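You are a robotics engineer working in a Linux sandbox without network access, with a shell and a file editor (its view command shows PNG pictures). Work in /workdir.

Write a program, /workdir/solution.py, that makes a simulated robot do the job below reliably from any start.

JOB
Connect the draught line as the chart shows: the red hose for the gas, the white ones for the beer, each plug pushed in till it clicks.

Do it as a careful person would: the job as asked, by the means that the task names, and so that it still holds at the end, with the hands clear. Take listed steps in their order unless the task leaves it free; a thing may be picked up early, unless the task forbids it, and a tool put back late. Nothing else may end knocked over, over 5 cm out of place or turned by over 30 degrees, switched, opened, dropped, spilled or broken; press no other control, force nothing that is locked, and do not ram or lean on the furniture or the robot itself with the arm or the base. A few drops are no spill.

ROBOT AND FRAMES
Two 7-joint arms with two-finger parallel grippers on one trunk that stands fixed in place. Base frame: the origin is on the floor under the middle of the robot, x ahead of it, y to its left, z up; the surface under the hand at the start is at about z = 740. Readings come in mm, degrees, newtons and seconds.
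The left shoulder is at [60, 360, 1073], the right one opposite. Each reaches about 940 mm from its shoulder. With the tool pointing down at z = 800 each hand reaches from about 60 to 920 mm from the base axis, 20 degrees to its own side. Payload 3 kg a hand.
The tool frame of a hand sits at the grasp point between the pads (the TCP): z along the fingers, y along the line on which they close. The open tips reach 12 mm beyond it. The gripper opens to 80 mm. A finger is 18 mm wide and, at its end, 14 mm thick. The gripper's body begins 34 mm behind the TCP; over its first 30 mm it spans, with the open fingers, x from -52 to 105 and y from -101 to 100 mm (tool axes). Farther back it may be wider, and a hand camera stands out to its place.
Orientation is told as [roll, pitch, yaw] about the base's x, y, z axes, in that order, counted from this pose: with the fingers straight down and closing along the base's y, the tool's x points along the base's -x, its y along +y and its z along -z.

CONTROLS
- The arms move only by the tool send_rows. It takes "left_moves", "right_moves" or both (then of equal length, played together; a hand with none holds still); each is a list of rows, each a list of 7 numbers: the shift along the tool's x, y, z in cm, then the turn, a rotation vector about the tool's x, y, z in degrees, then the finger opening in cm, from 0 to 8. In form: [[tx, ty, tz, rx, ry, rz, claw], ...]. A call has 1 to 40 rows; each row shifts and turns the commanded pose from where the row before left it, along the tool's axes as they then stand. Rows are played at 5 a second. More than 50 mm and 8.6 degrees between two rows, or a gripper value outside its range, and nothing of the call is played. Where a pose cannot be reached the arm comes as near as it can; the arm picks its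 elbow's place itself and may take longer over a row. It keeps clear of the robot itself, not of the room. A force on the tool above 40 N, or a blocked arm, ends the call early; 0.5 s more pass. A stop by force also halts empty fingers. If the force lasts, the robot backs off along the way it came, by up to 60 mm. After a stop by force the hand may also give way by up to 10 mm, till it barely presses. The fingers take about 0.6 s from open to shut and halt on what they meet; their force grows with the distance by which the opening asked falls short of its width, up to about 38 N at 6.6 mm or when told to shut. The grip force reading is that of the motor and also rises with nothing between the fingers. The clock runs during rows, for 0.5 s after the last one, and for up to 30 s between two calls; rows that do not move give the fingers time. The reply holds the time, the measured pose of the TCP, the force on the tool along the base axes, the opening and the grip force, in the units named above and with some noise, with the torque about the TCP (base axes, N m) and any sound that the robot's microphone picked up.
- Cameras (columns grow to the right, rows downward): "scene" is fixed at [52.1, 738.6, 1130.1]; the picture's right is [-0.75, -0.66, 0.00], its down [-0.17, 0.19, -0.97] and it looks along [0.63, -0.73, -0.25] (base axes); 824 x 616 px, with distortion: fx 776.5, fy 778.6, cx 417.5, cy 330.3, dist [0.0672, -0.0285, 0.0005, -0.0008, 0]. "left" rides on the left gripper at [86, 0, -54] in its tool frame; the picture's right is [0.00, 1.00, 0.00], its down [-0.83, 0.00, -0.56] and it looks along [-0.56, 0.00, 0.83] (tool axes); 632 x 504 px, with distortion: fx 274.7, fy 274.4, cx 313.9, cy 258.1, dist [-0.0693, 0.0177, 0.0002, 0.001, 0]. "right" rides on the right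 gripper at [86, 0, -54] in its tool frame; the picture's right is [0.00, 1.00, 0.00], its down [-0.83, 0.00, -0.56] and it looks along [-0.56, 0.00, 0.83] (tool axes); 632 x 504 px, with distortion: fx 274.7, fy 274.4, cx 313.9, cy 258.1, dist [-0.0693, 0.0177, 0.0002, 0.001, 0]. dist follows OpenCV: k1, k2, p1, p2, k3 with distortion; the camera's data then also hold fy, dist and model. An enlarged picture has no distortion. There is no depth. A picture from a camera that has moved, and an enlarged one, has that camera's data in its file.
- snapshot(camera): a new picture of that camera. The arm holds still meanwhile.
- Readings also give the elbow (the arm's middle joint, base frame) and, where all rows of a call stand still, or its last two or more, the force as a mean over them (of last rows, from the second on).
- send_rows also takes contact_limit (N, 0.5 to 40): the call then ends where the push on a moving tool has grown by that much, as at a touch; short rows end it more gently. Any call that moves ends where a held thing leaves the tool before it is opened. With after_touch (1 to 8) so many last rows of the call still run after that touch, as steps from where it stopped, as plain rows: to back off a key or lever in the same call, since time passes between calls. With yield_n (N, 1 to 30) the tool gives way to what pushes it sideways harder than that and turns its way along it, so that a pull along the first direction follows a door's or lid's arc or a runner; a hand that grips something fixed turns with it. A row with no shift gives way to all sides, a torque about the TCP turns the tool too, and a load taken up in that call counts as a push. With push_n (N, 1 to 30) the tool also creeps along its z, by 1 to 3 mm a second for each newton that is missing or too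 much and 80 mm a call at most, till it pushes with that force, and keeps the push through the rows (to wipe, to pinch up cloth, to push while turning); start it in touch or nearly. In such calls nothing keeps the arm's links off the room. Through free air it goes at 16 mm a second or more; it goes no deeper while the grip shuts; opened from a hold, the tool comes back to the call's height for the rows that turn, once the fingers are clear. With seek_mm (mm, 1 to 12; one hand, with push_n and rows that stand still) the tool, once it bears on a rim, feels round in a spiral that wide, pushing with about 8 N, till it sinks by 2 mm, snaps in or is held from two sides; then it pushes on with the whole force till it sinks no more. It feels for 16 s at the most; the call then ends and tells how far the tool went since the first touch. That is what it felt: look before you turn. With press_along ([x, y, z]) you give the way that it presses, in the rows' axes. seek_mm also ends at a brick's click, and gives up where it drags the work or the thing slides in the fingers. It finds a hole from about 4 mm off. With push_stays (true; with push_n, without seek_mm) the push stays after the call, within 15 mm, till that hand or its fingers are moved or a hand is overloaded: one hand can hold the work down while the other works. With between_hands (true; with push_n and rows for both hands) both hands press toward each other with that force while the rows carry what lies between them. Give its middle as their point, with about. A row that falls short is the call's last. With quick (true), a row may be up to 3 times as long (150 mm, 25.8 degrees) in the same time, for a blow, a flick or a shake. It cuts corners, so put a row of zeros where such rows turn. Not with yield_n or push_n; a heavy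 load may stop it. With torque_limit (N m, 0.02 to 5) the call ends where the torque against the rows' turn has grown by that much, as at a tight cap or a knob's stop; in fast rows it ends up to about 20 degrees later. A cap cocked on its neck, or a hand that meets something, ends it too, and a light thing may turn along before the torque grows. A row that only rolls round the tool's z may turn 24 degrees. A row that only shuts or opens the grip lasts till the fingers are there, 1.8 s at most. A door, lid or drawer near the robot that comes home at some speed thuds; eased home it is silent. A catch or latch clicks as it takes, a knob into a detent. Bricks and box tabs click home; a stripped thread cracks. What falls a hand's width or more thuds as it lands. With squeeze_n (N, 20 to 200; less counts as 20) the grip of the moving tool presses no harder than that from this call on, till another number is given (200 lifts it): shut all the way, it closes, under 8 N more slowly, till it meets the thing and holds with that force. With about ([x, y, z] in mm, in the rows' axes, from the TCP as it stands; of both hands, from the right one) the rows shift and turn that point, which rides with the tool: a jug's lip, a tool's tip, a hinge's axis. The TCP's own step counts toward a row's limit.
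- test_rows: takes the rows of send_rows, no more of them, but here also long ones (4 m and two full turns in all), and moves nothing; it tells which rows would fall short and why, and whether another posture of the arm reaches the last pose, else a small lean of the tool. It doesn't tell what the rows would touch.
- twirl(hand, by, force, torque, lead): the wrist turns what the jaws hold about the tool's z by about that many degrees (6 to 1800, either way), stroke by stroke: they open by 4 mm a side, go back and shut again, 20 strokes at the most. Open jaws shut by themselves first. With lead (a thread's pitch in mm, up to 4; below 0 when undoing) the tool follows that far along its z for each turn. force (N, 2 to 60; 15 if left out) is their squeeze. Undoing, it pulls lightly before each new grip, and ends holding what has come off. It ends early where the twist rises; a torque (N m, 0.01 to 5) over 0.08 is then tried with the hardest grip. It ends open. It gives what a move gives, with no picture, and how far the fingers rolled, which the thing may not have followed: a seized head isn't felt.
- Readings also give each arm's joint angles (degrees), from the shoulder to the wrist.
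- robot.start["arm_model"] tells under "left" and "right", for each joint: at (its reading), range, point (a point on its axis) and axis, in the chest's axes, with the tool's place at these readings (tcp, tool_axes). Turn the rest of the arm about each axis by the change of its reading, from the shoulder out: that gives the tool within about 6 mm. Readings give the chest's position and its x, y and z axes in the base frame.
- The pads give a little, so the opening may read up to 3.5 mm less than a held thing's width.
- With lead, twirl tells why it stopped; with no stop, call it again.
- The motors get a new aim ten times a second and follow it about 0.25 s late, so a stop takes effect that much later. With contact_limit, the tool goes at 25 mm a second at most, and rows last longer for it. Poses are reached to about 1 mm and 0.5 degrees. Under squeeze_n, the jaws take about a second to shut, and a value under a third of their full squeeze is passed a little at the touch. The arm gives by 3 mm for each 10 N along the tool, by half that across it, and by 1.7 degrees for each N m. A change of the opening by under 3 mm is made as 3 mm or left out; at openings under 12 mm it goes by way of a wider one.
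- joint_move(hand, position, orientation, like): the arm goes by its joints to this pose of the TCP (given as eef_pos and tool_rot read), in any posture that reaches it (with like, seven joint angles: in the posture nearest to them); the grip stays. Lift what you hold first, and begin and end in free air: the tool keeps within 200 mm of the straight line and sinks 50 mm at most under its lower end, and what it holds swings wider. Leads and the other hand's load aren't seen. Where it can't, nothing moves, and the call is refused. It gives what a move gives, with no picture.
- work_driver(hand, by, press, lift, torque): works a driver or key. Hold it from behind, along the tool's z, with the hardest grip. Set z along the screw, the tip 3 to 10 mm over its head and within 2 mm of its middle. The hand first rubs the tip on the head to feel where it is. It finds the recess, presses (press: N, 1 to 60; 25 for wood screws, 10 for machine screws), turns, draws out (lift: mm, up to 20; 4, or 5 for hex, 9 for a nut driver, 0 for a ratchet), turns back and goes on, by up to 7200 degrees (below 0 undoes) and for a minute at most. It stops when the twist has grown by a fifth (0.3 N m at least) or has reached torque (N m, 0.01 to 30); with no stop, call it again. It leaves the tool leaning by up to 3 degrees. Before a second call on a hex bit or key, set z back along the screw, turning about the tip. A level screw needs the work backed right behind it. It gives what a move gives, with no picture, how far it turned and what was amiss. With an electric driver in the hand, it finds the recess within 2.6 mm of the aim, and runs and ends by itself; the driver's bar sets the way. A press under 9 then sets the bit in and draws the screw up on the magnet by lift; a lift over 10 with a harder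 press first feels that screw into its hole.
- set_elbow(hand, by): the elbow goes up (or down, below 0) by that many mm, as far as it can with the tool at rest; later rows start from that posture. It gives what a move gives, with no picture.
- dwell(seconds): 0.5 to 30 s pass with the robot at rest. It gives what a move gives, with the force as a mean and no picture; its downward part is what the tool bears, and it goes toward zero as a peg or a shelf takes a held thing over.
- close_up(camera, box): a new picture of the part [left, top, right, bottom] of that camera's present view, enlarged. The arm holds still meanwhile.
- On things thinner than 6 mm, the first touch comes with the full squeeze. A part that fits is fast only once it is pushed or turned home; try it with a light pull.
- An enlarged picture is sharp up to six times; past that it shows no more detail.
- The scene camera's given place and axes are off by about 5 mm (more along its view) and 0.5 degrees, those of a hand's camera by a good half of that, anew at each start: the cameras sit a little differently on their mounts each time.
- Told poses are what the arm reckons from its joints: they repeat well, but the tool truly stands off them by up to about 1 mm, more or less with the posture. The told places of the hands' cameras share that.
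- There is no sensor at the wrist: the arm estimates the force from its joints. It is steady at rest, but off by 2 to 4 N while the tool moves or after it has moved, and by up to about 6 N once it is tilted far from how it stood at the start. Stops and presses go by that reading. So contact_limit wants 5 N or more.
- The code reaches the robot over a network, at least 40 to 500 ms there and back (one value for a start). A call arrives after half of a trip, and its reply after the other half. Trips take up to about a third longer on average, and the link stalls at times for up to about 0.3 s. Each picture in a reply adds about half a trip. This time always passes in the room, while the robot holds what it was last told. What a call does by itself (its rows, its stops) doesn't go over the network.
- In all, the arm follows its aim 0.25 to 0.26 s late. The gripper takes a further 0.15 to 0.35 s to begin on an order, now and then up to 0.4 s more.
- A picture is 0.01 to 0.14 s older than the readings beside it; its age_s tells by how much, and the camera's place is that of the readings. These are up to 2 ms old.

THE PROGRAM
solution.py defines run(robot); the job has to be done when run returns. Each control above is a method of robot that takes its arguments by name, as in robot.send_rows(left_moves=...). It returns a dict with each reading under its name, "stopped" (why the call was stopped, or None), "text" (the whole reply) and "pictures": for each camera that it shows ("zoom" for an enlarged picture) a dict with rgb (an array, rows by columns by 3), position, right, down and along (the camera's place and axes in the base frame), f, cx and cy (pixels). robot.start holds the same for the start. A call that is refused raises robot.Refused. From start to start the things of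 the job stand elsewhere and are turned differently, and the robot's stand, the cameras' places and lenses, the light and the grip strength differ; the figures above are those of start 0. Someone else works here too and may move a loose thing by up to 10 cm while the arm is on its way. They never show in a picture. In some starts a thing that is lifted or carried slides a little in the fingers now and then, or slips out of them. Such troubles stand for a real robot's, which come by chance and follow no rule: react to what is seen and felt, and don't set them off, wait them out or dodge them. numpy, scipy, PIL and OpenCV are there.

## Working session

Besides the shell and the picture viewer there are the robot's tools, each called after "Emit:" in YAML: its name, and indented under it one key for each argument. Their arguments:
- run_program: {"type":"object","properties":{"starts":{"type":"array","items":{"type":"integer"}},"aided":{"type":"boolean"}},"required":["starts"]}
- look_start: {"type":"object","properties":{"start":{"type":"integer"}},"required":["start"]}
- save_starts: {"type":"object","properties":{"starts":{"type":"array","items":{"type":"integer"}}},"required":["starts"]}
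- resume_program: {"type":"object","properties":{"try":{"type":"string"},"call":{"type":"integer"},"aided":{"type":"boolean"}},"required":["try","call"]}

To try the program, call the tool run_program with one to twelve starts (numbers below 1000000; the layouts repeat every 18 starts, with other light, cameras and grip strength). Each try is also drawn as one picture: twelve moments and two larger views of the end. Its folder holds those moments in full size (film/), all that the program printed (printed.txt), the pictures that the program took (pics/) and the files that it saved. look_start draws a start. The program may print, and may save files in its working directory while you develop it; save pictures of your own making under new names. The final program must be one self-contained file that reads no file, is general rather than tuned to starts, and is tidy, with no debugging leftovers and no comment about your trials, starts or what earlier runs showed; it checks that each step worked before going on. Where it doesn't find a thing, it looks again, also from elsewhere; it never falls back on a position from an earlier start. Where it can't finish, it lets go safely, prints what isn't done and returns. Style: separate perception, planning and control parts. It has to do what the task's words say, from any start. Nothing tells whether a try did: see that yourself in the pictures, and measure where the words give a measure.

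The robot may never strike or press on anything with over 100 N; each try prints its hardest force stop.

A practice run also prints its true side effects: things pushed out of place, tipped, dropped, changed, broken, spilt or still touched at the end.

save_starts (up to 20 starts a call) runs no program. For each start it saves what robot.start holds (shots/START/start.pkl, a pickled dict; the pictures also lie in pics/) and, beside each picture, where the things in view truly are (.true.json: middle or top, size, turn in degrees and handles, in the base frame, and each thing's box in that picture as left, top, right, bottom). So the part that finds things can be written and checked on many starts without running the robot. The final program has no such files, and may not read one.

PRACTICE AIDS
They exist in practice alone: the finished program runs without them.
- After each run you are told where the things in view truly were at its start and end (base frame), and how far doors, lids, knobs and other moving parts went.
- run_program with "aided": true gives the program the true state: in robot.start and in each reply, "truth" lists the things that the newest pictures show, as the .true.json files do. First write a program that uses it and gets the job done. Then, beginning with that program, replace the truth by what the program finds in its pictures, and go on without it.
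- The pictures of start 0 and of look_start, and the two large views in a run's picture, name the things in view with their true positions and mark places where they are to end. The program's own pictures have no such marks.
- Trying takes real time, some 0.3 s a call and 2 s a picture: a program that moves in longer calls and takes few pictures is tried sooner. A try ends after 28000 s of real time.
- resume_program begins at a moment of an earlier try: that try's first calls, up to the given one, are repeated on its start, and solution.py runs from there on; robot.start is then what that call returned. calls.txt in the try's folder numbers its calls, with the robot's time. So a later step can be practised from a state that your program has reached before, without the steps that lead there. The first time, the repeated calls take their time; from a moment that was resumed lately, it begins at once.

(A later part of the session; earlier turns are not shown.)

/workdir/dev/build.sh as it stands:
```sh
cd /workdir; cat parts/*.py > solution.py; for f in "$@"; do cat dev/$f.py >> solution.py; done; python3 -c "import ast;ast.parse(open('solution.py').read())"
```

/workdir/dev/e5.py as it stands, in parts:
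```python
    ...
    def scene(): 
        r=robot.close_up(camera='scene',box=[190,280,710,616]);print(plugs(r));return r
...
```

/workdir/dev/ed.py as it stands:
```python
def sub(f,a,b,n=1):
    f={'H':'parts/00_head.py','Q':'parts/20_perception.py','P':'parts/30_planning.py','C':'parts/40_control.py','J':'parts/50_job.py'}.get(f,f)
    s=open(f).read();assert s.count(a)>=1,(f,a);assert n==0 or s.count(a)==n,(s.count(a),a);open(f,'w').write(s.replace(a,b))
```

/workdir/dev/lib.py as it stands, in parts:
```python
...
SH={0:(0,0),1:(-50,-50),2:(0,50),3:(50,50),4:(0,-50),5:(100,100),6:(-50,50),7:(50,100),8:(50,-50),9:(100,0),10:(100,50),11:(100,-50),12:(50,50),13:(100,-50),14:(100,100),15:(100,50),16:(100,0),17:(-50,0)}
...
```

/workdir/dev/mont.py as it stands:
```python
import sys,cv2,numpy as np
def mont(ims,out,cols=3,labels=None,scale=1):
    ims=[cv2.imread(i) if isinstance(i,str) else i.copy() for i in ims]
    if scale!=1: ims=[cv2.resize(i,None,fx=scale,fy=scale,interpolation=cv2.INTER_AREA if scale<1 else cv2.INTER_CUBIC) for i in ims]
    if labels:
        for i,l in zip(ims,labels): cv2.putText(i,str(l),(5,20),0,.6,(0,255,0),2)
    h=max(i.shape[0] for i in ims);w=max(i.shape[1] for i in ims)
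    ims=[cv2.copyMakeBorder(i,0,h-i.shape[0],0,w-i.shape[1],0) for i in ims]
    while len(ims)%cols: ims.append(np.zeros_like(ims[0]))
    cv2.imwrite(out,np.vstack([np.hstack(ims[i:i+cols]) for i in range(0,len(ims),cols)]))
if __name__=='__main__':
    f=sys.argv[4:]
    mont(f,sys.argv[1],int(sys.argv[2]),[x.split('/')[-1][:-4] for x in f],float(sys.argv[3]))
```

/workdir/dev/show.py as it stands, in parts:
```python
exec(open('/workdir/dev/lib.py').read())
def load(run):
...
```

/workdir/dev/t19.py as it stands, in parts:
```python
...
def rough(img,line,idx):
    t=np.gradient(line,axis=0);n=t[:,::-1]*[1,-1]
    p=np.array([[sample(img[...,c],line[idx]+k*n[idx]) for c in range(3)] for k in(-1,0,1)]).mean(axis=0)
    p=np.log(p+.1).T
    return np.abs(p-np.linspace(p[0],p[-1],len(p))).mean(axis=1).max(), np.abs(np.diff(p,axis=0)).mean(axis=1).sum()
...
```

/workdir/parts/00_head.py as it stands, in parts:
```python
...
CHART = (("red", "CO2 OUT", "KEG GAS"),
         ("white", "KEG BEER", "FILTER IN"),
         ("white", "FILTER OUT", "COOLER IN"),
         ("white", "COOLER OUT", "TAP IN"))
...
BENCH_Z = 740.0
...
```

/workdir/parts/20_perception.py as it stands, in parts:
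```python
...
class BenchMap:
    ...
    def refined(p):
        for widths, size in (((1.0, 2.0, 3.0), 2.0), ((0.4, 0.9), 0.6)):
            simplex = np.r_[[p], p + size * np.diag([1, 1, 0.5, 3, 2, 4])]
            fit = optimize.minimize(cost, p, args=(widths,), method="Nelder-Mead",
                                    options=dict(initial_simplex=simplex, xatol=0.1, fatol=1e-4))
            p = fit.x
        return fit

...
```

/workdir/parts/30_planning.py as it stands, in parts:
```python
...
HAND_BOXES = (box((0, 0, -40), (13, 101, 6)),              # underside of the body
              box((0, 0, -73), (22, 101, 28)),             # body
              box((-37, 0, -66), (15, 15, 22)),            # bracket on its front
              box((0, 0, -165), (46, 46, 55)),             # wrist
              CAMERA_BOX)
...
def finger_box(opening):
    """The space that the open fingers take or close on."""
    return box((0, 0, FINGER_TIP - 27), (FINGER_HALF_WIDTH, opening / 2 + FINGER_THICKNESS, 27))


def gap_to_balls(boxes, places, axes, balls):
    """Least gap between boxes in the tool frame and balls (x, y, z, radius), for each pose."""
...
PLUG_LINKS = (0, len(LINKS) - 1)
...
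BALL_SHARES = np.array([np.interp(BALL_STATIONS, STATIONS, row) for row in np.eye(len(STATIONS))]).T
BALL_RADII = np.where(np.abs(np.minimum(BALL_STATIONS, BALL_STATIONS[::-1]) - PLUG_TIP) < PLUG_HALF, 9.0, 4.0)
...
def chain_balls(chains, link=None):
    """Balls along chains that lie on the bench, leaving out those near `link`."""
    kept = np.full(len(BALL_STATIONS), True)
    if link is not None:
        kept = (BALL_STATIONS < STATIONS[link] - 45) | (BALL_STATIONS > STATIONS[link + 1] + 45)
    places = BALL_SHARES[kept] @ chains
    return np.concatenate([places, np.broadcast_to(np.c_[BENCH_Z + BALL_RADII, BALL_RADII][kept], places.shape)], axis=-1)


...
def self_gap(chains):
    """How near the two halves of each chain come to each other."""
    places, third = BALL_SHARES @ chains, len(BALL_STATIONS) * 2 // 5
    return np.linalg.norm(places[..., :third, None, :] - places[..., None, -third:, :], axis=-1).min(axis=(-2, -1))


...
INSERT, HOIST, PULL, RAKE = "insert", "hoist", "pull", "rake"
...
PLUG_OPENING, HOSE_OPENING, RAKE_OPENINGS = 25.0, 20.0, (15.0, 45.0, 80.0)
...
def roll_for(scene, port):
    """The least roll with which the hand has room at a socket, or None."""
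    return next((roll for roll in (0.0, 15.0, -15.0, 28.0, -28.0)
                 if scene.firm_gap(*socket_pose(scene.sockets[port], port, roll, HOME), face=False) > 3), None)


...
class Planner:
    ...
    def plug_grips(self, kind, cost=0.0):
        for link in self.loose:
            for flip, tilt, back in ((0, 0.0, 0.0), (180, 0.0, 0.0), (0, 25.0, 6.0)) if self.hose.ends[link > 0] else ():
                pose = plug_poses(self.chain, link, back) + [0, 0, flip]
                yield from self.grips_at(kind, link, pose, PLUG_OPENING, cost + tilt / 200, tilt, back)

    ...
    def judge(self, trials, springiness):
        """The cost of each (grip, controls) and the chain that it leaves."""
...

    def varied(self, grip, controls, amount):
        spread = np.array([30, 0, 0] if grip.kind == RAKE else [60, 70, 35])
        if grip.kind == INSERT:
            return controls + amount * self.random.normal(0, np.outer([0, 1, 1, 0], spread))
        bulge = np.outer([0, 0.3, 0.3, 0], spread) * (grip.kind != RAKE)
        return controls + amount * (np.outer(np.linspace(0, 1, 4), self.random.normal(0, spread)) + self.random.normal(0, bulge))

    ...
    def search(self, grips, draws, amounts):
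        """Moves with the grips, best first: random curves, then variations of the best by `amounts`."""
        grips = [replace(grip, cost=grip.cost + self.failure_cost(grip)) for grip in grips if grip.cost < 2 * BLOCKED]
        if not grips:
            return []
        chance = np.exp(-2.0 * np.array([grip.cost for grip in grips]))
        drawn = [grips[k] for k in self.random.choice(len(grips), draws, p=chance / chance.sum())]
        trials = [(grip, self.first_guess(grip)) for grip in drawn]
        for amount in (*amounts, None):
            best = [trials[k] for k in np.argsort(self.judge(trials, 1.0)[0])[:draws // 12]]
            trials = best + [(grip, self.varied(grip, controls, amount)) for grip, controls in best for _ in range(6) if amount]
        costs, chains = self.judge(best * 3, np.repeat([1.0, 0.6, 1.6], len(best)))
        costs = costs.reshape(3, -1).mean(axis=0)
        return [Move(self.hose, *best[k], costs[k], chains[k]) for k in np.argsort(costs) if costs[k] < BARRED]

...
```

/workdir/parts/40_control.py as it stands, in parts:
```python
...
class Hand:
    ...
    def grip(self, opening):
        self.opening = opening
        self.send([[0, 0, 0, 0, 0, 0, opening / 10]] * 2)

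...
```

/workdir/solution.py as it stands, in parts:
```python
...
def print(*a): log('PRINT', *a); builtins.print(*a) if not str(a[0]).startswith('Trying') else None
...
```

View /workdir/view/m.png

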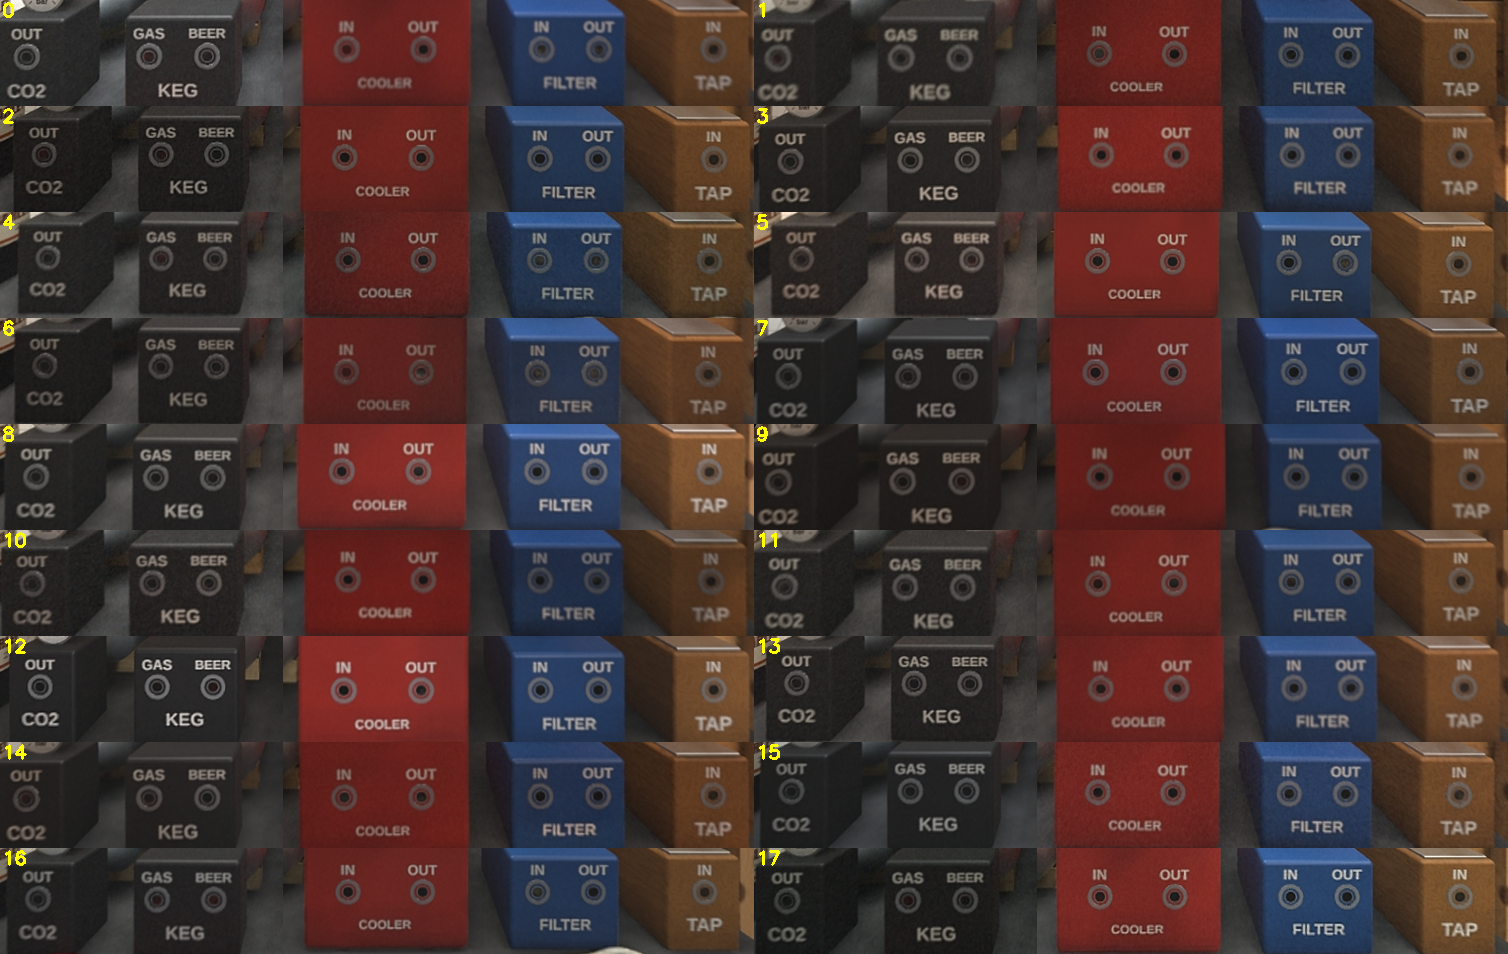

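```bash
cd /workdir; export OMP_NUM_THREADS=1; cat > /tmp/z.py <<'E'
exec(open('/workdir/dev/lib.py').read())
R={}
for d in sorted(glob.glob('runs/02[0179]_start*')): R[int(d.split('start')[1])%18]=d
ims=[]
for L in sorted(R):
    im=cv2.imread(sorted(glob.glob(R[L]+'/film/*.png'))[-1]);h,w=im.shape[:2]
    im=cv2.resize(im[int(.0*h):int(.55*h),int(.55*w):],(250,230),interpolation=cv2.INTER_AREA);cv2.putText(im,str(L),(2,16),0,.6,(0,255,255),2);ims.append(im)
cv2.imwrite('view/m.png',np.vstack([np.hstack(ims[k:k+6]) for k in (0,6,12)]))
E
python3 /tmp/z.py; sed -n 1,329p parts/20_perception.py
```

```text
# ---------------------------------------------------------------------------------------------
# Perception
# ---------------------------------------------------------------------------------------------

def sample(image, uv):
    """Bilinear samples of a one-channel image at (column, row) places."""
    return ndimage.map_coordinates(image, [uv[..., 1], uv[..., 0]], order=1, mode="constant")


class View:
    """A hand camera's picture, placed by the tool's pose and the camera's mount on the tool."""

    def __init__(self, picture, tool_position, tool_axes, mount):
        self.picture, self.tool_position, self.tool_axes = picture, tool_position, tool_axes
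        self.rgb = picture["rgb"]
        self.focal = np.array([picture["f"], picture.get("fy", picture["f"])])
        self.centre = np.array([picture["cx"], picture["cy"]])
        self.dist = np.array(picture.get("dist", np.zeros(5)), float)
        self.place(mount)

    def place(self, mount):
        """`mount` holds the camera's place in the tool frame and a small turn off its told axes."""
        self.position = self.tool_position + self.tool_axes @ mount[:3]
        told = np.array([self.picture[k] for k in ("right", "down", "along")], float)
        turn = Rotation.from_rotvec(self.tool_axes @ mount[3:], degrees=True)
        self.axes = (turn * Rotation.from_matrix(told.T)).as_matrix().T

    def project(self, points):
        q = (np.asarray(points) - self.position) @ self.axes.T
        x, y = (np.clip(q[..., i] / np.maximum(q[..., 2], 1.0), -2.0, 2.0) for i in (0, 1))
        k1, k2, p1, p2, k3 = self.dist
        r2 = x * x + y * y
        radial = 1 + r2 * (k1 + r2 * (k2 + r2 * k3))
        return np.stack([x * radial + 2 * p1 * x * y + p2 * (r2 + 2 * x * x),
                         y * radial + 2 * p2 * x * y + p1 * (r2 + 2 * y * y)],
                        axis=-1) * self.focal + self.centre

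    def rays(self, uv):
        seen = ((np.reshape(uv, (-1, 2)) - self.centre) / self.focal)[:, None]
        flat = cv2.undistortPointsIter(seen, np.eye(3), self.dist, None, None, (3, 30, 1e-8))[:, 0]
        d = np.c_[flat, np.ones(len(flat))] @ self.axes
        return d / np.linalg.norm(d, axis=1, keepdims=True)

    def rectify(self, origin, column_step, row_step, size):
        """The picture laid out on a plane; black where the plane is out of view."""
        rows, columns = np.mgrid[:size[1], :size[0]]
        uv = self.project(origin + columns[..., None] * column_step + rows[..., None] * row_step)
        return cv2.remap(self.rgb, uv.astype(np.float32), None, cv2.INTER_LINEAR).astype(np.float32)


def slide_to_plane(eye, points, axis, value):
    """Where the lines from `eye` through `points` meet the plane on which that axis has `value`."""
    d = points - eye
    return eye + d * ((value - eye[..., axis]) / d[..., axis])[..., None]


# --- Sockets ---

def find_filter(view):
    """Rough (x, y) of the foot of the blue filter's front, or None."""
    image = cv2.GaussianBlur(view.rgb, (0, 0), 1.2).astype(float) + 4
    blue = (image[..., 2] > 1.3 * image[..., 0]) & (image[..., 2] > 1.1 * image[..., 1])
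    labels, count = ndimage.label(ndimage.binary_opening(blue, np.ones((5, 5))))
    if not count:
        return None
    rows, columns = np.nonzero(labels == 1 + np.bincount(labels.ravel())[1:].argmax())
    if len(rows) < 500:
        return None
    spots = slide_to_plane(view.position, view.position + view.rays(np.c_[columns, rows]), 2, BENCH_Z)
    front = np.percentile(spots[:, 0], 1)
    return np.array([front, np.median(spots[spots[:, 0] < front + 25, 1])])


def colour_name(rgb):
    red, green, blue = rgb + 4.0
    if blue > 1.25 * red:
        return "blue"
    if red > 1.3 * blue and red - blue > 16:
        return "red" if green - blue < 0.25 * (red - blue) else "wood"
    return "black"


def find_rings(view, face_x):
    """Pixel place and surrounding colour of each socket ring on an upright face near `face_x`."""
    scale, half = 0.5, 29
    radius = np.hypot(*np.mgrid[-half:half + 1, -half:half + 1]) * scale
    inner, outer = RING_RADII
    pattern = ramp(radius, inner - 0.25, inner + 0.25) * ramp(radius, outer + 0.25, outer - 0.25)
    origin = np.array([face_x, view.position[1] - 400, BENCH_Z + 130])
    image = view.rectify(origin, scale * Y, -scale * Z, (1600, 320))
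    match = cv2.matchTemplate(image.min(axis=2), cv2.GaussianBlur(np.float32(pattern), (0, 0), 1.3),
                              cv2.TM_CCOEFF_NORMED)
    peaks = (match == ndimage.maximum_filter(match, 41)) & (match > 0.66)
    rings = []
    for v, u in np.argwhere(peaks[1:-1, 1:-1]) + 1:
        patch = image[v:v + 2 * half + 1, u:u + 2 * half + 1]
        if not patch.max(axis=2).all():
            continue
        du, dv = ((c - a) / (2 * (2 * b - a - c)) for a, b, c in (match[v, u - 1:u + 2], match[v - 1:v + 2, u]))
        spot = origin + scale * ((u + du + half) * Y - (v + dv + half) * Z)
        rings.append((view.project(spot), np.median(patch[radius > outer + 2], axis=0)))
    return rings


def ring_rays(views, face_x):
    """One record for each ring in each view: (side, view, ray, colour round it)."""
    return [(side, view, view.rays(uv)[0], rgb)
            for side in views for view in views[side] for uv, rgb in find_rings(view, face_x)]


def meet_face(seen, face_x):
    eyes = np.array([view.position for _, view, _, _ in seen])
    return slide_to_plane(eyes, eyes + np.array([ray for _, _, ray, _ in seen]), 0, face_x)


def sweep_face(views, guess_x):
    """The x of the plane on which the rings of the several views fall together."""
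    seen = [s for offset in (-30, 0, 30) for s in ring_rays(views, guess_x + offset)]
    if len(seen) < 10:
        raise Trouble("no sockets in view")

    def agreement(x):
        spots = meet_face(seen, x)
        return np.exp(-((spots[:, None] - spots) ** 2).sum(axis=2) / 50).sum()
    return max(np.arange(guess_x - 80, guess_x + 80, 2.0), key=agreement)


def name_sockets(ys, colours):
    """Port names of sockets that are listed from left to right."""
    groups = [[0]]
    for i in range(1, len(ys)):
        if colours[i] == colours[i - 1] and ys[i - 1] - ys[i] < 80:
            groups[-1].append(i)
        else:
            groups.append([i])
    names = [name for g in groups for name in PORTS.get((colours[g[0]], len(g)), (None,) * len(g))]
    if sorted(filter(None, names)) != sorted(COLOUR_OF):
        raise Trouble("not every socket was found")
    return names


def measure_sockets(views, mounts, guess_x):
    """Fit the row of sockets and both camera mounts to the rings seen from several poses.

    Returns the sockets as each arm reckons them, {side: {port: place}}, and the mounts.
    """
    face_x = sweep_face(views, guess_x)
    seen = ring_rays(views, face_x)
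    spots = meet_face(seen, face_x)
    level = np.median(spots[:, 2])
    order = [i for i in np.argsort(-spots[:, 1]) if abs(spots[i, 2] - level) < 12]
    groups = np.split(order, 1 + np.flatnonzero(-np.diff(spots[order, 1]) > 14))
    groups = [g for g in groups if len(g) >= 3]
    ys = [np.median(spots[g, 1]) for g in groups]
    names = name_sockets(ys, [colour_name(np.median([seen[i][3] for i in g], axis=0)) for g in groups])

    sides = list(views)
    used = [seen[i] for g in groups for i in g]
    socket = np.concatenate([[k] * len(g) for k, g in enumerate(groups)])
    arm = np.array([sides.index(s[0]) for s in used])
    eyes = np.array([s[1].position for s in used])
    axes = np.array([s[1].tool_axes for s in used])
    rays = np.array([s[2] for s in used])
    spread = np.tile([3.0, 3.0, 3.0, 0.3, 0.3, 0.3, 0.8, 0.8, 0.8], len(sides))

    def unpack(p):
        row = np.c_[np.full(len(ys), p[0]), p[2:2 + len(ys)], np.full(len(ys), p[1])]
        per_arm = p[2 + len(ys):].reshape(len(sides), 9)
        return row[None] + per_arm[:, None, 6:], per_arm[:, :6]

    def residuals(p):
        places, change = unpack(p)
        shift, turn = (np.einsum("nij,nj->ni", axes, c) for c in (change[arm, :3], np.radians(change[arm, 3:])))
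        miss = np.cross(places[arm, socket] - eyes - shift, rays + np.cross(turn, rays))
        return np.r_[miss.ravel() / 0.5, p[2 + len(ys):] / spread]

    fit = optimize.least_squares(residuals, np.r_[face_x, level, ys, 0 * spread], loss="soft_l1")
    if np.median(np.abs(fit.fun)) > 1.5:
        raise Trouble("the views of the sockets disagree")
    places, change = unpack(fit.x)
    return ({side: {name: place for name, place in zip(names, row) if name} for side, row in zip(sides, places)},
            {side: mounts[side] + c for side, c in zip(sides, change)})


# --- The bench from above ---

@dataclass
class End:
    """One end of a hose: a plug that lies loose, or one that sits in the socket `port`."""
    centre: np.ndarray
    yaw: float
    port: str = None
    doubt: float = 0.0
    pitch: float = 0.0
    pinned: bool = False    # the hose's other half lies across this one

    @property
    def tail(self):
        return self.centre - PLUG_TAIL * heading(self.yaw)

    @property
    def tip(self):
        pitch = np.radians(self.pitch)
        return self.centre + PLUG_TIP * (np.cos(pitch) * heading(self.yaw) + np.sin(pitch) * Z)


@dataclass(eq=False)
class Hose:
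    """A hose from the collar of ends[0] on; ends[1] is None where that plug was not seen."""
    colour: str
    ends: tuple
    points: np.ndarray
    certainty: float = 0.0
    beneath: Counter = field(default_factory=Counter)   # the hoses that lie across this one, and how often

    @property
    def ports(self):
        return [end.port for end in self.ends if end and end.port]


def seated_end(port, place):
    return End(place - PLUG_HALF * X, 0.0, port)


def colour_maps(image, reach):
    """How white and how red each pixel is (0 to 1), in an image that is scaled to the mat's grey."""
    darkest = image.min(axis=2)
    ground = cv2.morphologyEx(cv2.blur(darkest, (3, 3)), cv2.MORPH_OPEN, np.ones((reach, reach), np.uint8))
    ground = np.clip(cv2.blur(ground, (reach, reach)), 0.6, 1.3)
    white = ramp(darkest / ground, 1.3, 1.7) * ramp(darkest / (image.max(axis=2) + 1e-3), 0.6, 0.72)
    red = ramp(image[..., 0] / (image[..., 1:].max(axis=2) + 0.1), 1.45, 1.95)
    return {"white": white, "red": red}


class BenchMap:
    """The bench in front of the appliances at 1 mm a pixel, from pictures that share one viewpoint."""
    LEVEL = BENCH_Z + 5
    DEPTH = 400

    def __init__(self, tiles, face_x, y_range):
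        self.eye = tiles[0].position
        self.face_x = face_x
        self.origin = np.array([face_x - self.DEPTH, y_range[0], self.LEVEL])
        size = (int(y_range[1] - y_range[0]), self.DEPTH + 40)
        total, weight = 0.0, 1e-6
        for tile in tiles:
            image = tile.rectify(self.origin, Y, X, size)
            inside = ndimage.binary_erosion(image.any(axis=2), iterations=2)
            mat = np.median(image[150:self.DEPTH - 20][inside[150:self.DEPTH - 20]], axis=0)
            share = ndimage.distance_transform_edt(inside)[..., None] ** 2
            total, weight = total + share * image / mat, weight + share
        self.image = np.float32(total / weight)
        self.shown = colour_maps(self.image, 31)
        self.maps = {colour: shown.copy() for colour, shown in self.shown.items()}
        for shown in self.maps.values():
            shown[self.DEPTH + 1:] = 0

    def pixel(self, points):
        return (slide_to_plane(self.eye, np.asarray(points), 2, self.LEVEL) - self.origin)[..., 1::-1]

    def point(self, uv, z):
        flat = self.origin + uv[..., :1] * Y + uv[..., 1:] * X
        return slide_to_plane(self.eye, flat, 2, z)

    def free_area(self):
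        """(front x, right y, left y) of the bare mat; edges or other things bound it."""
        image = cv2.blur(self.image, (3, 3))
        grey = (image.min(axis=2) > 0.8 * image.max(axis=2)) & (image[..., 1] > 0.5)
        free = (grey | (ndimage.maximum_filter(self.maps["red"], 7) > 0.5))[:self.DEPTH - 5]
        middle = free.shape[1] // 2

        def run_out(share, limit):
            stops = np.flatnonzero(ndimage.median_filter(share, 5) < limit)
            return stops[0] if len(stops) else len(share)
        front = len(free) - run_out(free[::-1, middle - 250:middle + 250].mean(axis=1), 0.7)
        share = free[front + 5:].mean(axis=0)
        right, left = middle - run_out(share[middle::-1], 0.6), middle + run_out(share[middle:], 0.8)
        return self.origin[0] + front, self.origin[1] + right, self.origin[1] + left

    def holds_plug(self, end, colour):
        """Whether a plug of that colour stands out of the socket, hard by the face."""
        body = end.centre + np.array([[u, v, 6.0] for u in (-10, -5, 0, 5) for v in (-4, 0, 4)])
        return sample(self.shown[colour], self.pixel(body)).mean() > 0.6

    def evidence(self, colour):
        """The map of one colour, undecided where a hose of the other one may hide it."""
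        other = self.maps["red" if colour == "white" else "white"]
        return np.maximum(self.maps[colour], 0.62 * ndimage.maximum_filter(other, 3))


def grid(us, vs):
    return np.array(list(itertools.product(us, vs)), float)


def find_plugs(bench, colour, seated):
    """Loose plugs of a colour, best first: a thick oblong with a hose at one end only."""
    own, shown = bench.maps[colour], bench.evidence(colour)
    body = grid(range(-10, 11, 4), range(-6, 7, 3))
    beside = np.r_[grid(range(-12, 13, 4), (-12.5, 12.5)), grid((-18, -22, 18, 22), (-8, 8))]
    behind, ahead = grid((-19, -23, -27, -31, -35, -39), (0,)), grid((35, 38, 41), (0,))
    shape = ((1.0, shown, body), (-0.6, own, beside), (0.15, shown, behind), (-0.1, own, ahead))
    edges = ((1.0, shown, np.r_[grid(range(-12, 13, 3), (-7, 7)), grid((-12, 12), (-5, -6, 5, 6))]),
             (-1.0, own, np.r_[grid(range(-12, 13, 3), (-10, 10)), grid((-15.5, 15.5), (-6.5, -7.5, 6.5, 7.5))]))

    def best_yaws(pattern, spots, yaws):
        turns = [np.array([[np.sin(a), np.cos(a)], [np.cos(a), -np.sin(a)]]) for a in np.radians(yaws)]
        scores = np.array([sum(weight * sample(image, spots[:, None] + part @ turn).mean(axis=1)
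                               for weight, image, part in pattern) for turn in turns])
        return scores.max(axis=0), yaws[scores.argmax(axis=0)]

    spots = np.argwhere(cv2.blur(own, (11, 11))[::2, ::2] > 0.55)[:, ::-1] * 2.0
    scores, yaws = best_yaws(shape, spots, np.arange(0, 360, 7.5))
    taken = [bench.pixel(point) for end in seated for point in (end.centre, end.tail)]
    plugs = []
    for i in np.argsort(-scores):
        if scores[i] < 0.82 or len(plugs) == 8:
            break
        if all(np.linalg.norm(spots[i] - t) > 15 for t in taken):
            near = spots[i] + grid(range(-5, 6), range(-5, 6))
            fits, turns = best_yaws(edges, near, yaws[i] + np.arange(-10, 11, 2.0))
            plugs.append(End(bench.point(near[fits.argmax()], BENCH_Z + PLUG_RADIUS), wrap(turns[fits.argmax()]),
                             doubt=1.0 - float(ramp(scores[i], 0.85, 1.03))))
            taken += [spots[i], bench.pixel(plugs[-1].tail + 6 * heading(plugs[-1].yaw))]
    return plugs


def follow(shown, start, angle, goals, outside):
    """Beam search along a hose in the map.
```

View /workdir/view/m.png

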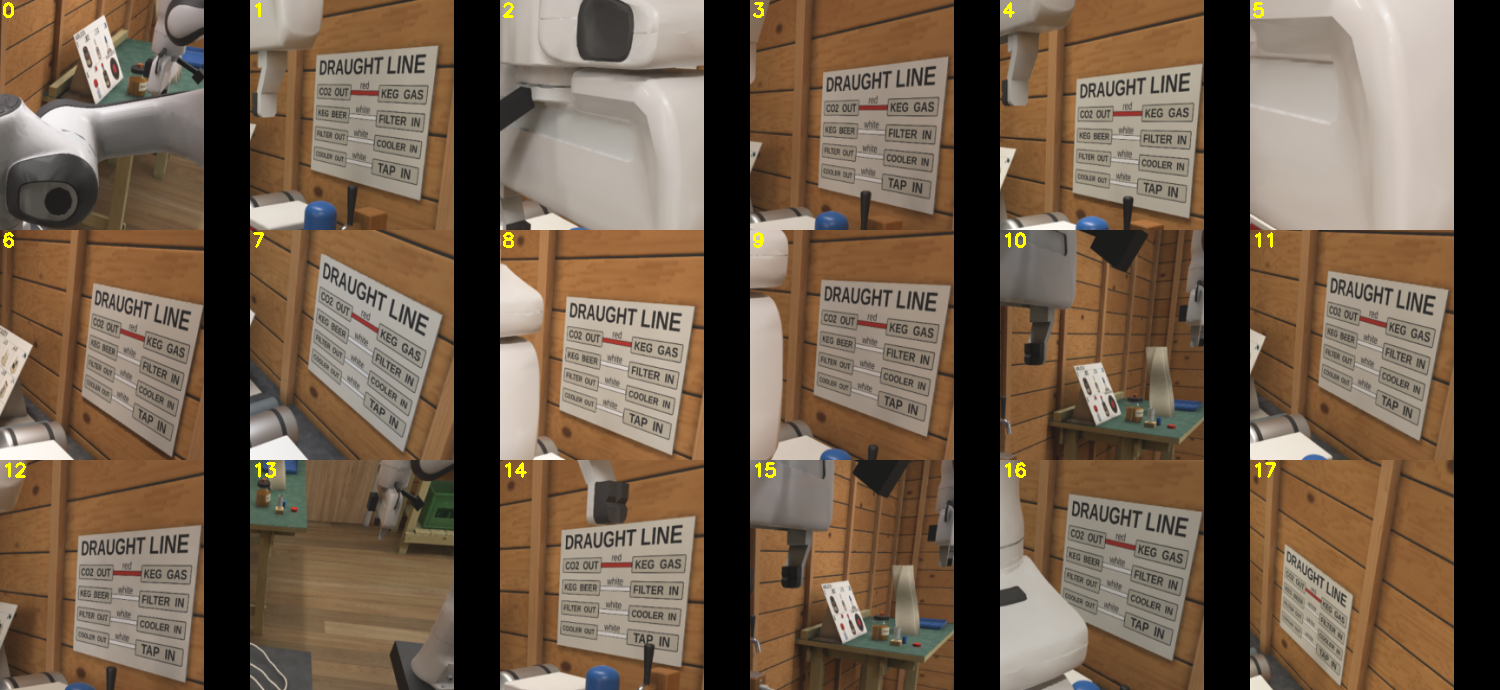

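```bash
cd /workdir; export OMP_NUM_THREADS=1; cat > /tmp/z.py <<'E'
exec(open('/workdir/dev/lib.py').read())
ims=[]
for L in (0,2,5,10,13,15):
    dx,dy=SH[L];C=[]
    for d in glob.glob('runs/*_start*')+glob.glob('shots/*'):
        if int(d.replace('start','/').split('/')[-1])%18!=L: continue
        for f in glob.glob(d+'/pics/000_scene.json'): C.append((d,json.load(open(f))))
    row=[]
    for d,j in C:
        fs=sorted(glob.glob(d+'/film/0*.png'))[1:8:3] or [d+'/pics/000_scene.png']
        if j['position'][1]>0 or L in(13,15): row+=[cv2.resize(cv2.imread(f),(400,250),interpolation=cv2.INTER_AREA) for f in fs[-2:]]
    row=(row+[np.zeros((250,400,3),np.uint8)]*4)[:4];cv2.putText(row[0],str(L),(2,16),0,.6,(0,255,255),2);ims.append(np.hstack(row))
cv2.imwrite('view/m.png',np.vstack(ims[1:]))
E
python3 /tmp/z.py; awk 'length>120{print FILENAME":"FNR": "length}' parts/*.py; sh dev/build.sh; python3 -m pyflakes solution.py 2>&1 | head; python3 - <<'E'
import re,collections
s=open('/workdir/solution.py').read()
for n in set(re.findall(r'def (\w+)',s))|set(re.findall(r'^([A-Z_]+)\b',s,re.M))|set(re.findall(r'self\.(\w+)',s)):
    if len(re.findall(r'\b'+n+r'\b',s))<2: print('once',n)
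E
```

```text
parts/20_perception.py:586: 121
parts/30_planning.py:135: 121
parts/30_planning.py:173: 122
parts/30_planning.py:238: 124
parts/30_planning.py:426: 121
parts/30_planning.py:452: 124
parts/30_planning.py:497: 121
parts/30_planning.py:531: 123
parts/30_planning.py:613: 123
parts/30_planning.py:703: 129
parts/30_planning.py:743: 128
python3.13: No module named pyflakes
```

View /workdir/view/m.png

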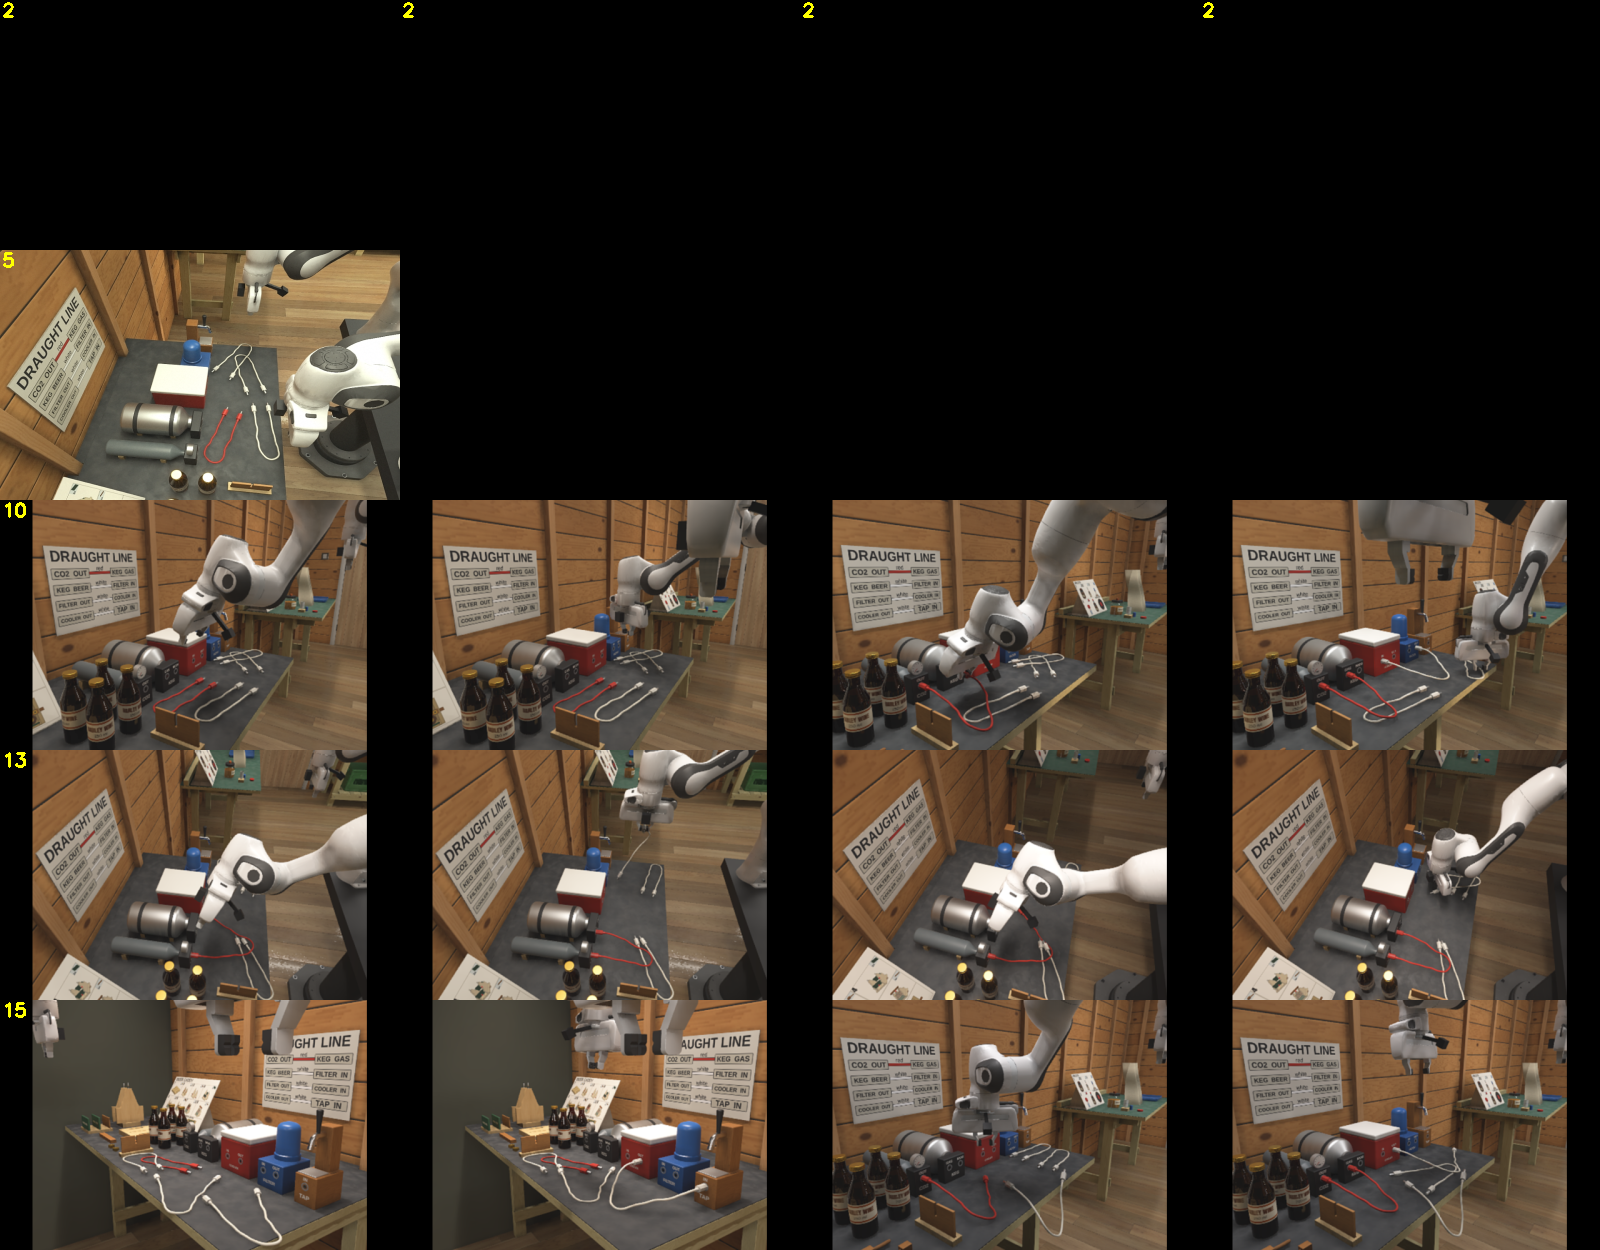

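```bash
cd /workdir; awk 'length>120{print FILENAME":"FNR": "$0}' parts/*.py; for d in runs/029_start*; do echo $d $(grep -E "^SCENE" $d/log.txt | tail -1 | cut -d')' -f1 | cut -c7-); done
```

```text
parts/20_perception.py:586:     p = min((refined(np.r_[rough[:5], roll]) for roll in ((0, 15, 30) if in_space else (0,))), key=lambda fit: fit.fun).x
parts/30_planning.py:135:         return np.minimum(gap.min(axis=-1), gap_to_balls(HAND_BOXES + (finger_box(PLUG_OPENING),), places, axes, seated))
parts/30_planning.py:173:     return np.concatenate([places, np.broadcast_to(np.c_[BENCH_Z + BALL_RADII, BALL_RADII][kept], places.shape)], axis=-1)
parts/30_planning.py:238:             system = bending + sum(lever[:, :, None, c] * lever[:, None, :, c] * weight[:, shared_first, c] for c in (0, 1))
parts/30_planning.py:426:             roll_for(after, p) is not None or roll_for(self.scene, p) is None for p in COLOUR_OF if p not in after.taken)
parts/30_planning.py:452:         return (4.5 if self.seated and link in PLUG_LINKS else 2.0) * bool(end and end.pinned and self_gap(self.chain) < 10)
parts/30_planning.py:497:             for flip, tilt, back in ((0, 0.0, 0.0), (180, 0.0, 0.0), (0, 25.0, 6.0)) if self.hose.ends[link > 0] else ():
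parts/30_planning.py:531:         places, yaws = np.swapaxes(places, 0, 1)[:, :, None], np.pad(yaws, ((0, 0), (0, len(ending))), "edge").T[..., None]
parts/30_planning.py:613:         cost = np.linalg.norm(np.diff(places, axis=1), axis=2).sum(axis=1) / 1500 + np.abs(np.diff(yaws)).sum(axis=1) / 800
parts/30_planning.py:703:         return controls + amount * (np.outer(np.linspace(0, 1, 4), self.random.normal(0, spread)) + self.random.normal(0, bulge))
parts/30_planning.py:743:             trials = best + [(grip, self.varied(grip, controls, amount)) for grip, controls in best for _ in range(6) if amount]
runs/029_start73 ('TAP IN', 'COOLER OUT', 'FILTER OUT', 'COOLER IN', 'FILTER IN', 'KEG BEER', 'CO2 OUT', 'KEG GAS'
runs/029_start74 ('CO2 OUT', 'KEG GAS', 'TAP IN', 'COOLER OUT', 'COOLER IN', 'FILTER OUT', 'FILTER IN', 'KEG BEER'
runs/029_start75 ('CO2 OUT', 'KEG GAS', 'TAP IN', 'COOLER OUT', 'FILTER OUT', 'COOLER IN', 'KEG BEER', 'FILTER IN'
runs/029_start76 ('TAP IN', 'COOLER OUT', 'FILTER OUT', 'COOLER IN', 'CO2 OUT', 'KEG GAS', 'KEG BEER', 'FILTER IN'
runs/029_start77 ('CO2 OUT', 'KEG GAS', 'TAP IN', 'COOLER OUT', 'FILTER OUT', 'COOLER IN', 'KEG BEER', 'FILTER IN'
runs/029_start81 ('CO2 OUT', 'KEG GAS', 'COOLER OUT', 'TAP IN', 'FILTER OUT', 'COOLER IN', 'FILTER IN', 'KEG BEER'
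runs/029_start82 ('CO2 OUT', 'KEG GAS', 'FILTER OUT', 'COOLER IN', 'KEG BEER', 'FILTER IN', 'TAP IN', 'COOLER OUT'
runs/029_start83 ('TAP IN', 'COOLER OUT', 'CO2 OUT', 'KEG GAS', 'FILTER OUT', 'COOLER IN', 'FILTER IN', 'KEG BEER'
runs/029_start85 ('CO2 OUT', 'KEG GAS', 'TAP IN', 'COOLER OUT', 'FILTER OUT', 'COOLER IN', 'FILTER IN', 'KEG BEER'
runs/029_start86 ('TAP IN', 'COOLER OUT', 'CO2 OUT', 'KEG GAS', 'FILTER OUT', 'COOLER IN', 'FILTER IN', 'KEG BEER'
runs/029_start87 ('CO2 OUT', 'KEG GAS', 'COOLER OUT', 'TAP IN', 'FILTER OUT', 'COOLER IN', 'KEG BEER', 'FILTER IN'
runs/029_start88 ('TAP IN', 'COOLER OUT', 'COOLER IN', 'FILTER OUT', 'CO2 OUT', 'KEG GAS', 'KEG BEER', 'FILTER IN'
```

```bash
cd /workdir; export OMP_NUM_THREADS=1; python3 - <<'E'
exec(open('/workdir/dev/ed.py').read())
sub('Q',"    p = min((refined(np.r_[rough[:5], roll]) for roll in ((0, 15, 30) if in_space else (0,))), key=lambda fit: fit.fun).x",
"    rolls = (0, 15, 30) if in_space else (0,)\n    p = min((refined(np.r_[rough[:5], roll]) for roll in rolls), key=lambda fit: fit.fun).x")
sub('P',"        return np.minimum(gap.min(axis=-1), gap_to_balls(HAND_BOXES + (finger_box(PLUG_OPENING),), places, axes, seated))",
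"        boxes = HAND_BOXES + (finger_box(PLUG_OPENING),)\n        return np.minimum(gap.min(axis=-1), gap_to_balls(boxes, places, axes, seated))")
sub('P',"""    places = BALL_SHARES[kept] @ chains
    return np.concatenate([places, np.broadcast_to(np.c_[BENCH_Z + BALL_RADII, BALL_RADII][kept], places.shape)], axis=-1)""",
"""    places, radii = BALL_SHARES[kept] @ chains, BALL_RADII[kept]
    return np.concatenate([places, np.broadcast_to(np.c_[BENCH_Z + radii, radii], places.shape)], axis=-1)""")
sub('P',"            system = bending + sum(lever[:, :, None, c] * lever[:, None, :, c] * weight[:, shared_first, c] for c in (0, 1))",
"            system = bending + sum(lever[:, :, None, c] * lever[:, None, :, c] * weight[:, shared_first, c]\n                                   for c in (0, 1))")
sub('P',"""            roll_for(after, p) is not None or roll_for(self.scene, p) is None for p in COLOUR_OF if p not in after.taken)""",
"""            roll_for(after, other) is not None or roll_for(self.scene, other) is None
            for other in COLOUR_OF if other not in after.taken)""")
sub('P',"        return (4.5 if self.seated and link in PLUG_LINKS else 2.0) * bool(end and end.pinned and self_gap(self.chain) < 10)",
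"        if not (end and end.pinned and self_gap(self.chain) < 10):\n            return 0.0\n        return 4.5 if self.seated and link in PLUG_LINKS else 2.0")
sub('P',"""        for link in self.loose:
            for flip, tilt, back in ((0, 0.0, 0.0), (180, 0.0, 0.0), (0, 25.0, 6.0)) if self.hose.ends[link > 0] else ():
""","""        ways = ((0, 0.0, 0.0), (180, 0.0, 0.0), (0, 25.0, 6.0))
        for link, (flip, tilt, back) in itertools.product(self.loose, ways):
            if self.hose.ends[link > 0]:
""")
sub('P',"""        places, yaws = np.swapaxes(places, 0, 1)[:, :, None], np.pad(yaws, ((0, 0), (0, len(ending))), "edge").T[..., None]""",
"""        places = np.swapaxes(places, 0, 1)[:, :, None]
        yaws = np.pad(yaws, ((0, 0), (0, len(ending))), "edge").T[..., None]""")
sub('P',"        cost = np.linalg.norm(np.diff(places, axis=1), axis=2).sum(axis=1) / 1500 + np.abs(np.diff(yaws)).sum(axis=1) / 800",
"        cost = (np.linalg.norm(np.diff(places, axis=1), axis=2) / 1500 + np.abs(np.diff(yaws)) / 800).sum(axis=1)")
sub('P',"""        bulge = np.outer([0, 0.3, 0.3, 0], spread) * (grip.kind != RAKE)
        return controls + amount * (np.outer(np.linspace(0, 1, 4), self.random.normal(0, spread)) + self.random.normal(0, bulge))""",
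"""        onward = np.outer(np.linspace(0, 1, 4), self.random.normal(0, spread))
        bulge = self.random.normal(0, np.outer([0, 0.3, 0.3, 0], spread) * (grip.kind != RAKE))
        return controls + amount * (onward + bulge)""")
sub('P',"""        for amount in (*amounts, None):
            best = [trials[k] for k in np.argsort(self.judge(trials, 1.0)[0])[:draws // 12]]
            trials = best + [(grip, self.varied(grip, controls, amount)) for grip, controls in best for _ in range(6) if amount]
""","""        best = self.cheapest(trials, draws // 12)
        for amount in amounts:
            trials = [(grip, self.varied(grip, controls, amount)) for grip, controls in best for _ in range(6)]
            best = self.cheapest(best + trials, len(best))
""")
sub('P',"""    def varied(self, grip""","""    def cheapest(self, trials, count):
        return [trials[k] for k in np.argsort(self.judge(trials, 1.0)[0])[:count]]

    def varied(self, grip""")
E
awk 'length>120{print FILENAME":"FNR": "length}' parts/*.py; python3 dev/plan.py 027_start64:0 027_start64:3 028_start900010:0; cp -r parts old/parts_v6
```

```text
027_start64:0 beneath [[], [3, 3, 3], [], [1]] strays 0 ('hoist', 0, 0.0, 25.0, np.float64(10.4)) 2s
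027_start64:3 beneath [[], [0, 0], [3, 3, 3], [2]] strays 0 ('hoist', 2, 0.0, 25.0, np.float64(12.8)) 10s
028_start900010:0 beneath [[], [], [3], [2, 2, 2]] strays 0 ('hoist', 0, 0.0, 25.0, np.float64(10.4)) 2s
```

```bash
cd /workdir; cat > dev/e13.py <<'E'

def open_tasks(scene):
    for colour, *line in CHART:
        line = tuple(line)
        if not set(line) <= set(scene.taken):
            for hose in scene.hoses:
                if hose.colour == colour and set(hose.ports) == set(line) & set(scene.taken):
                    yield hose, line, 0.0
            return
MOST_MOVES = 40
E
sh dev/build.sh wrap e13
```

```text
(no output)
```

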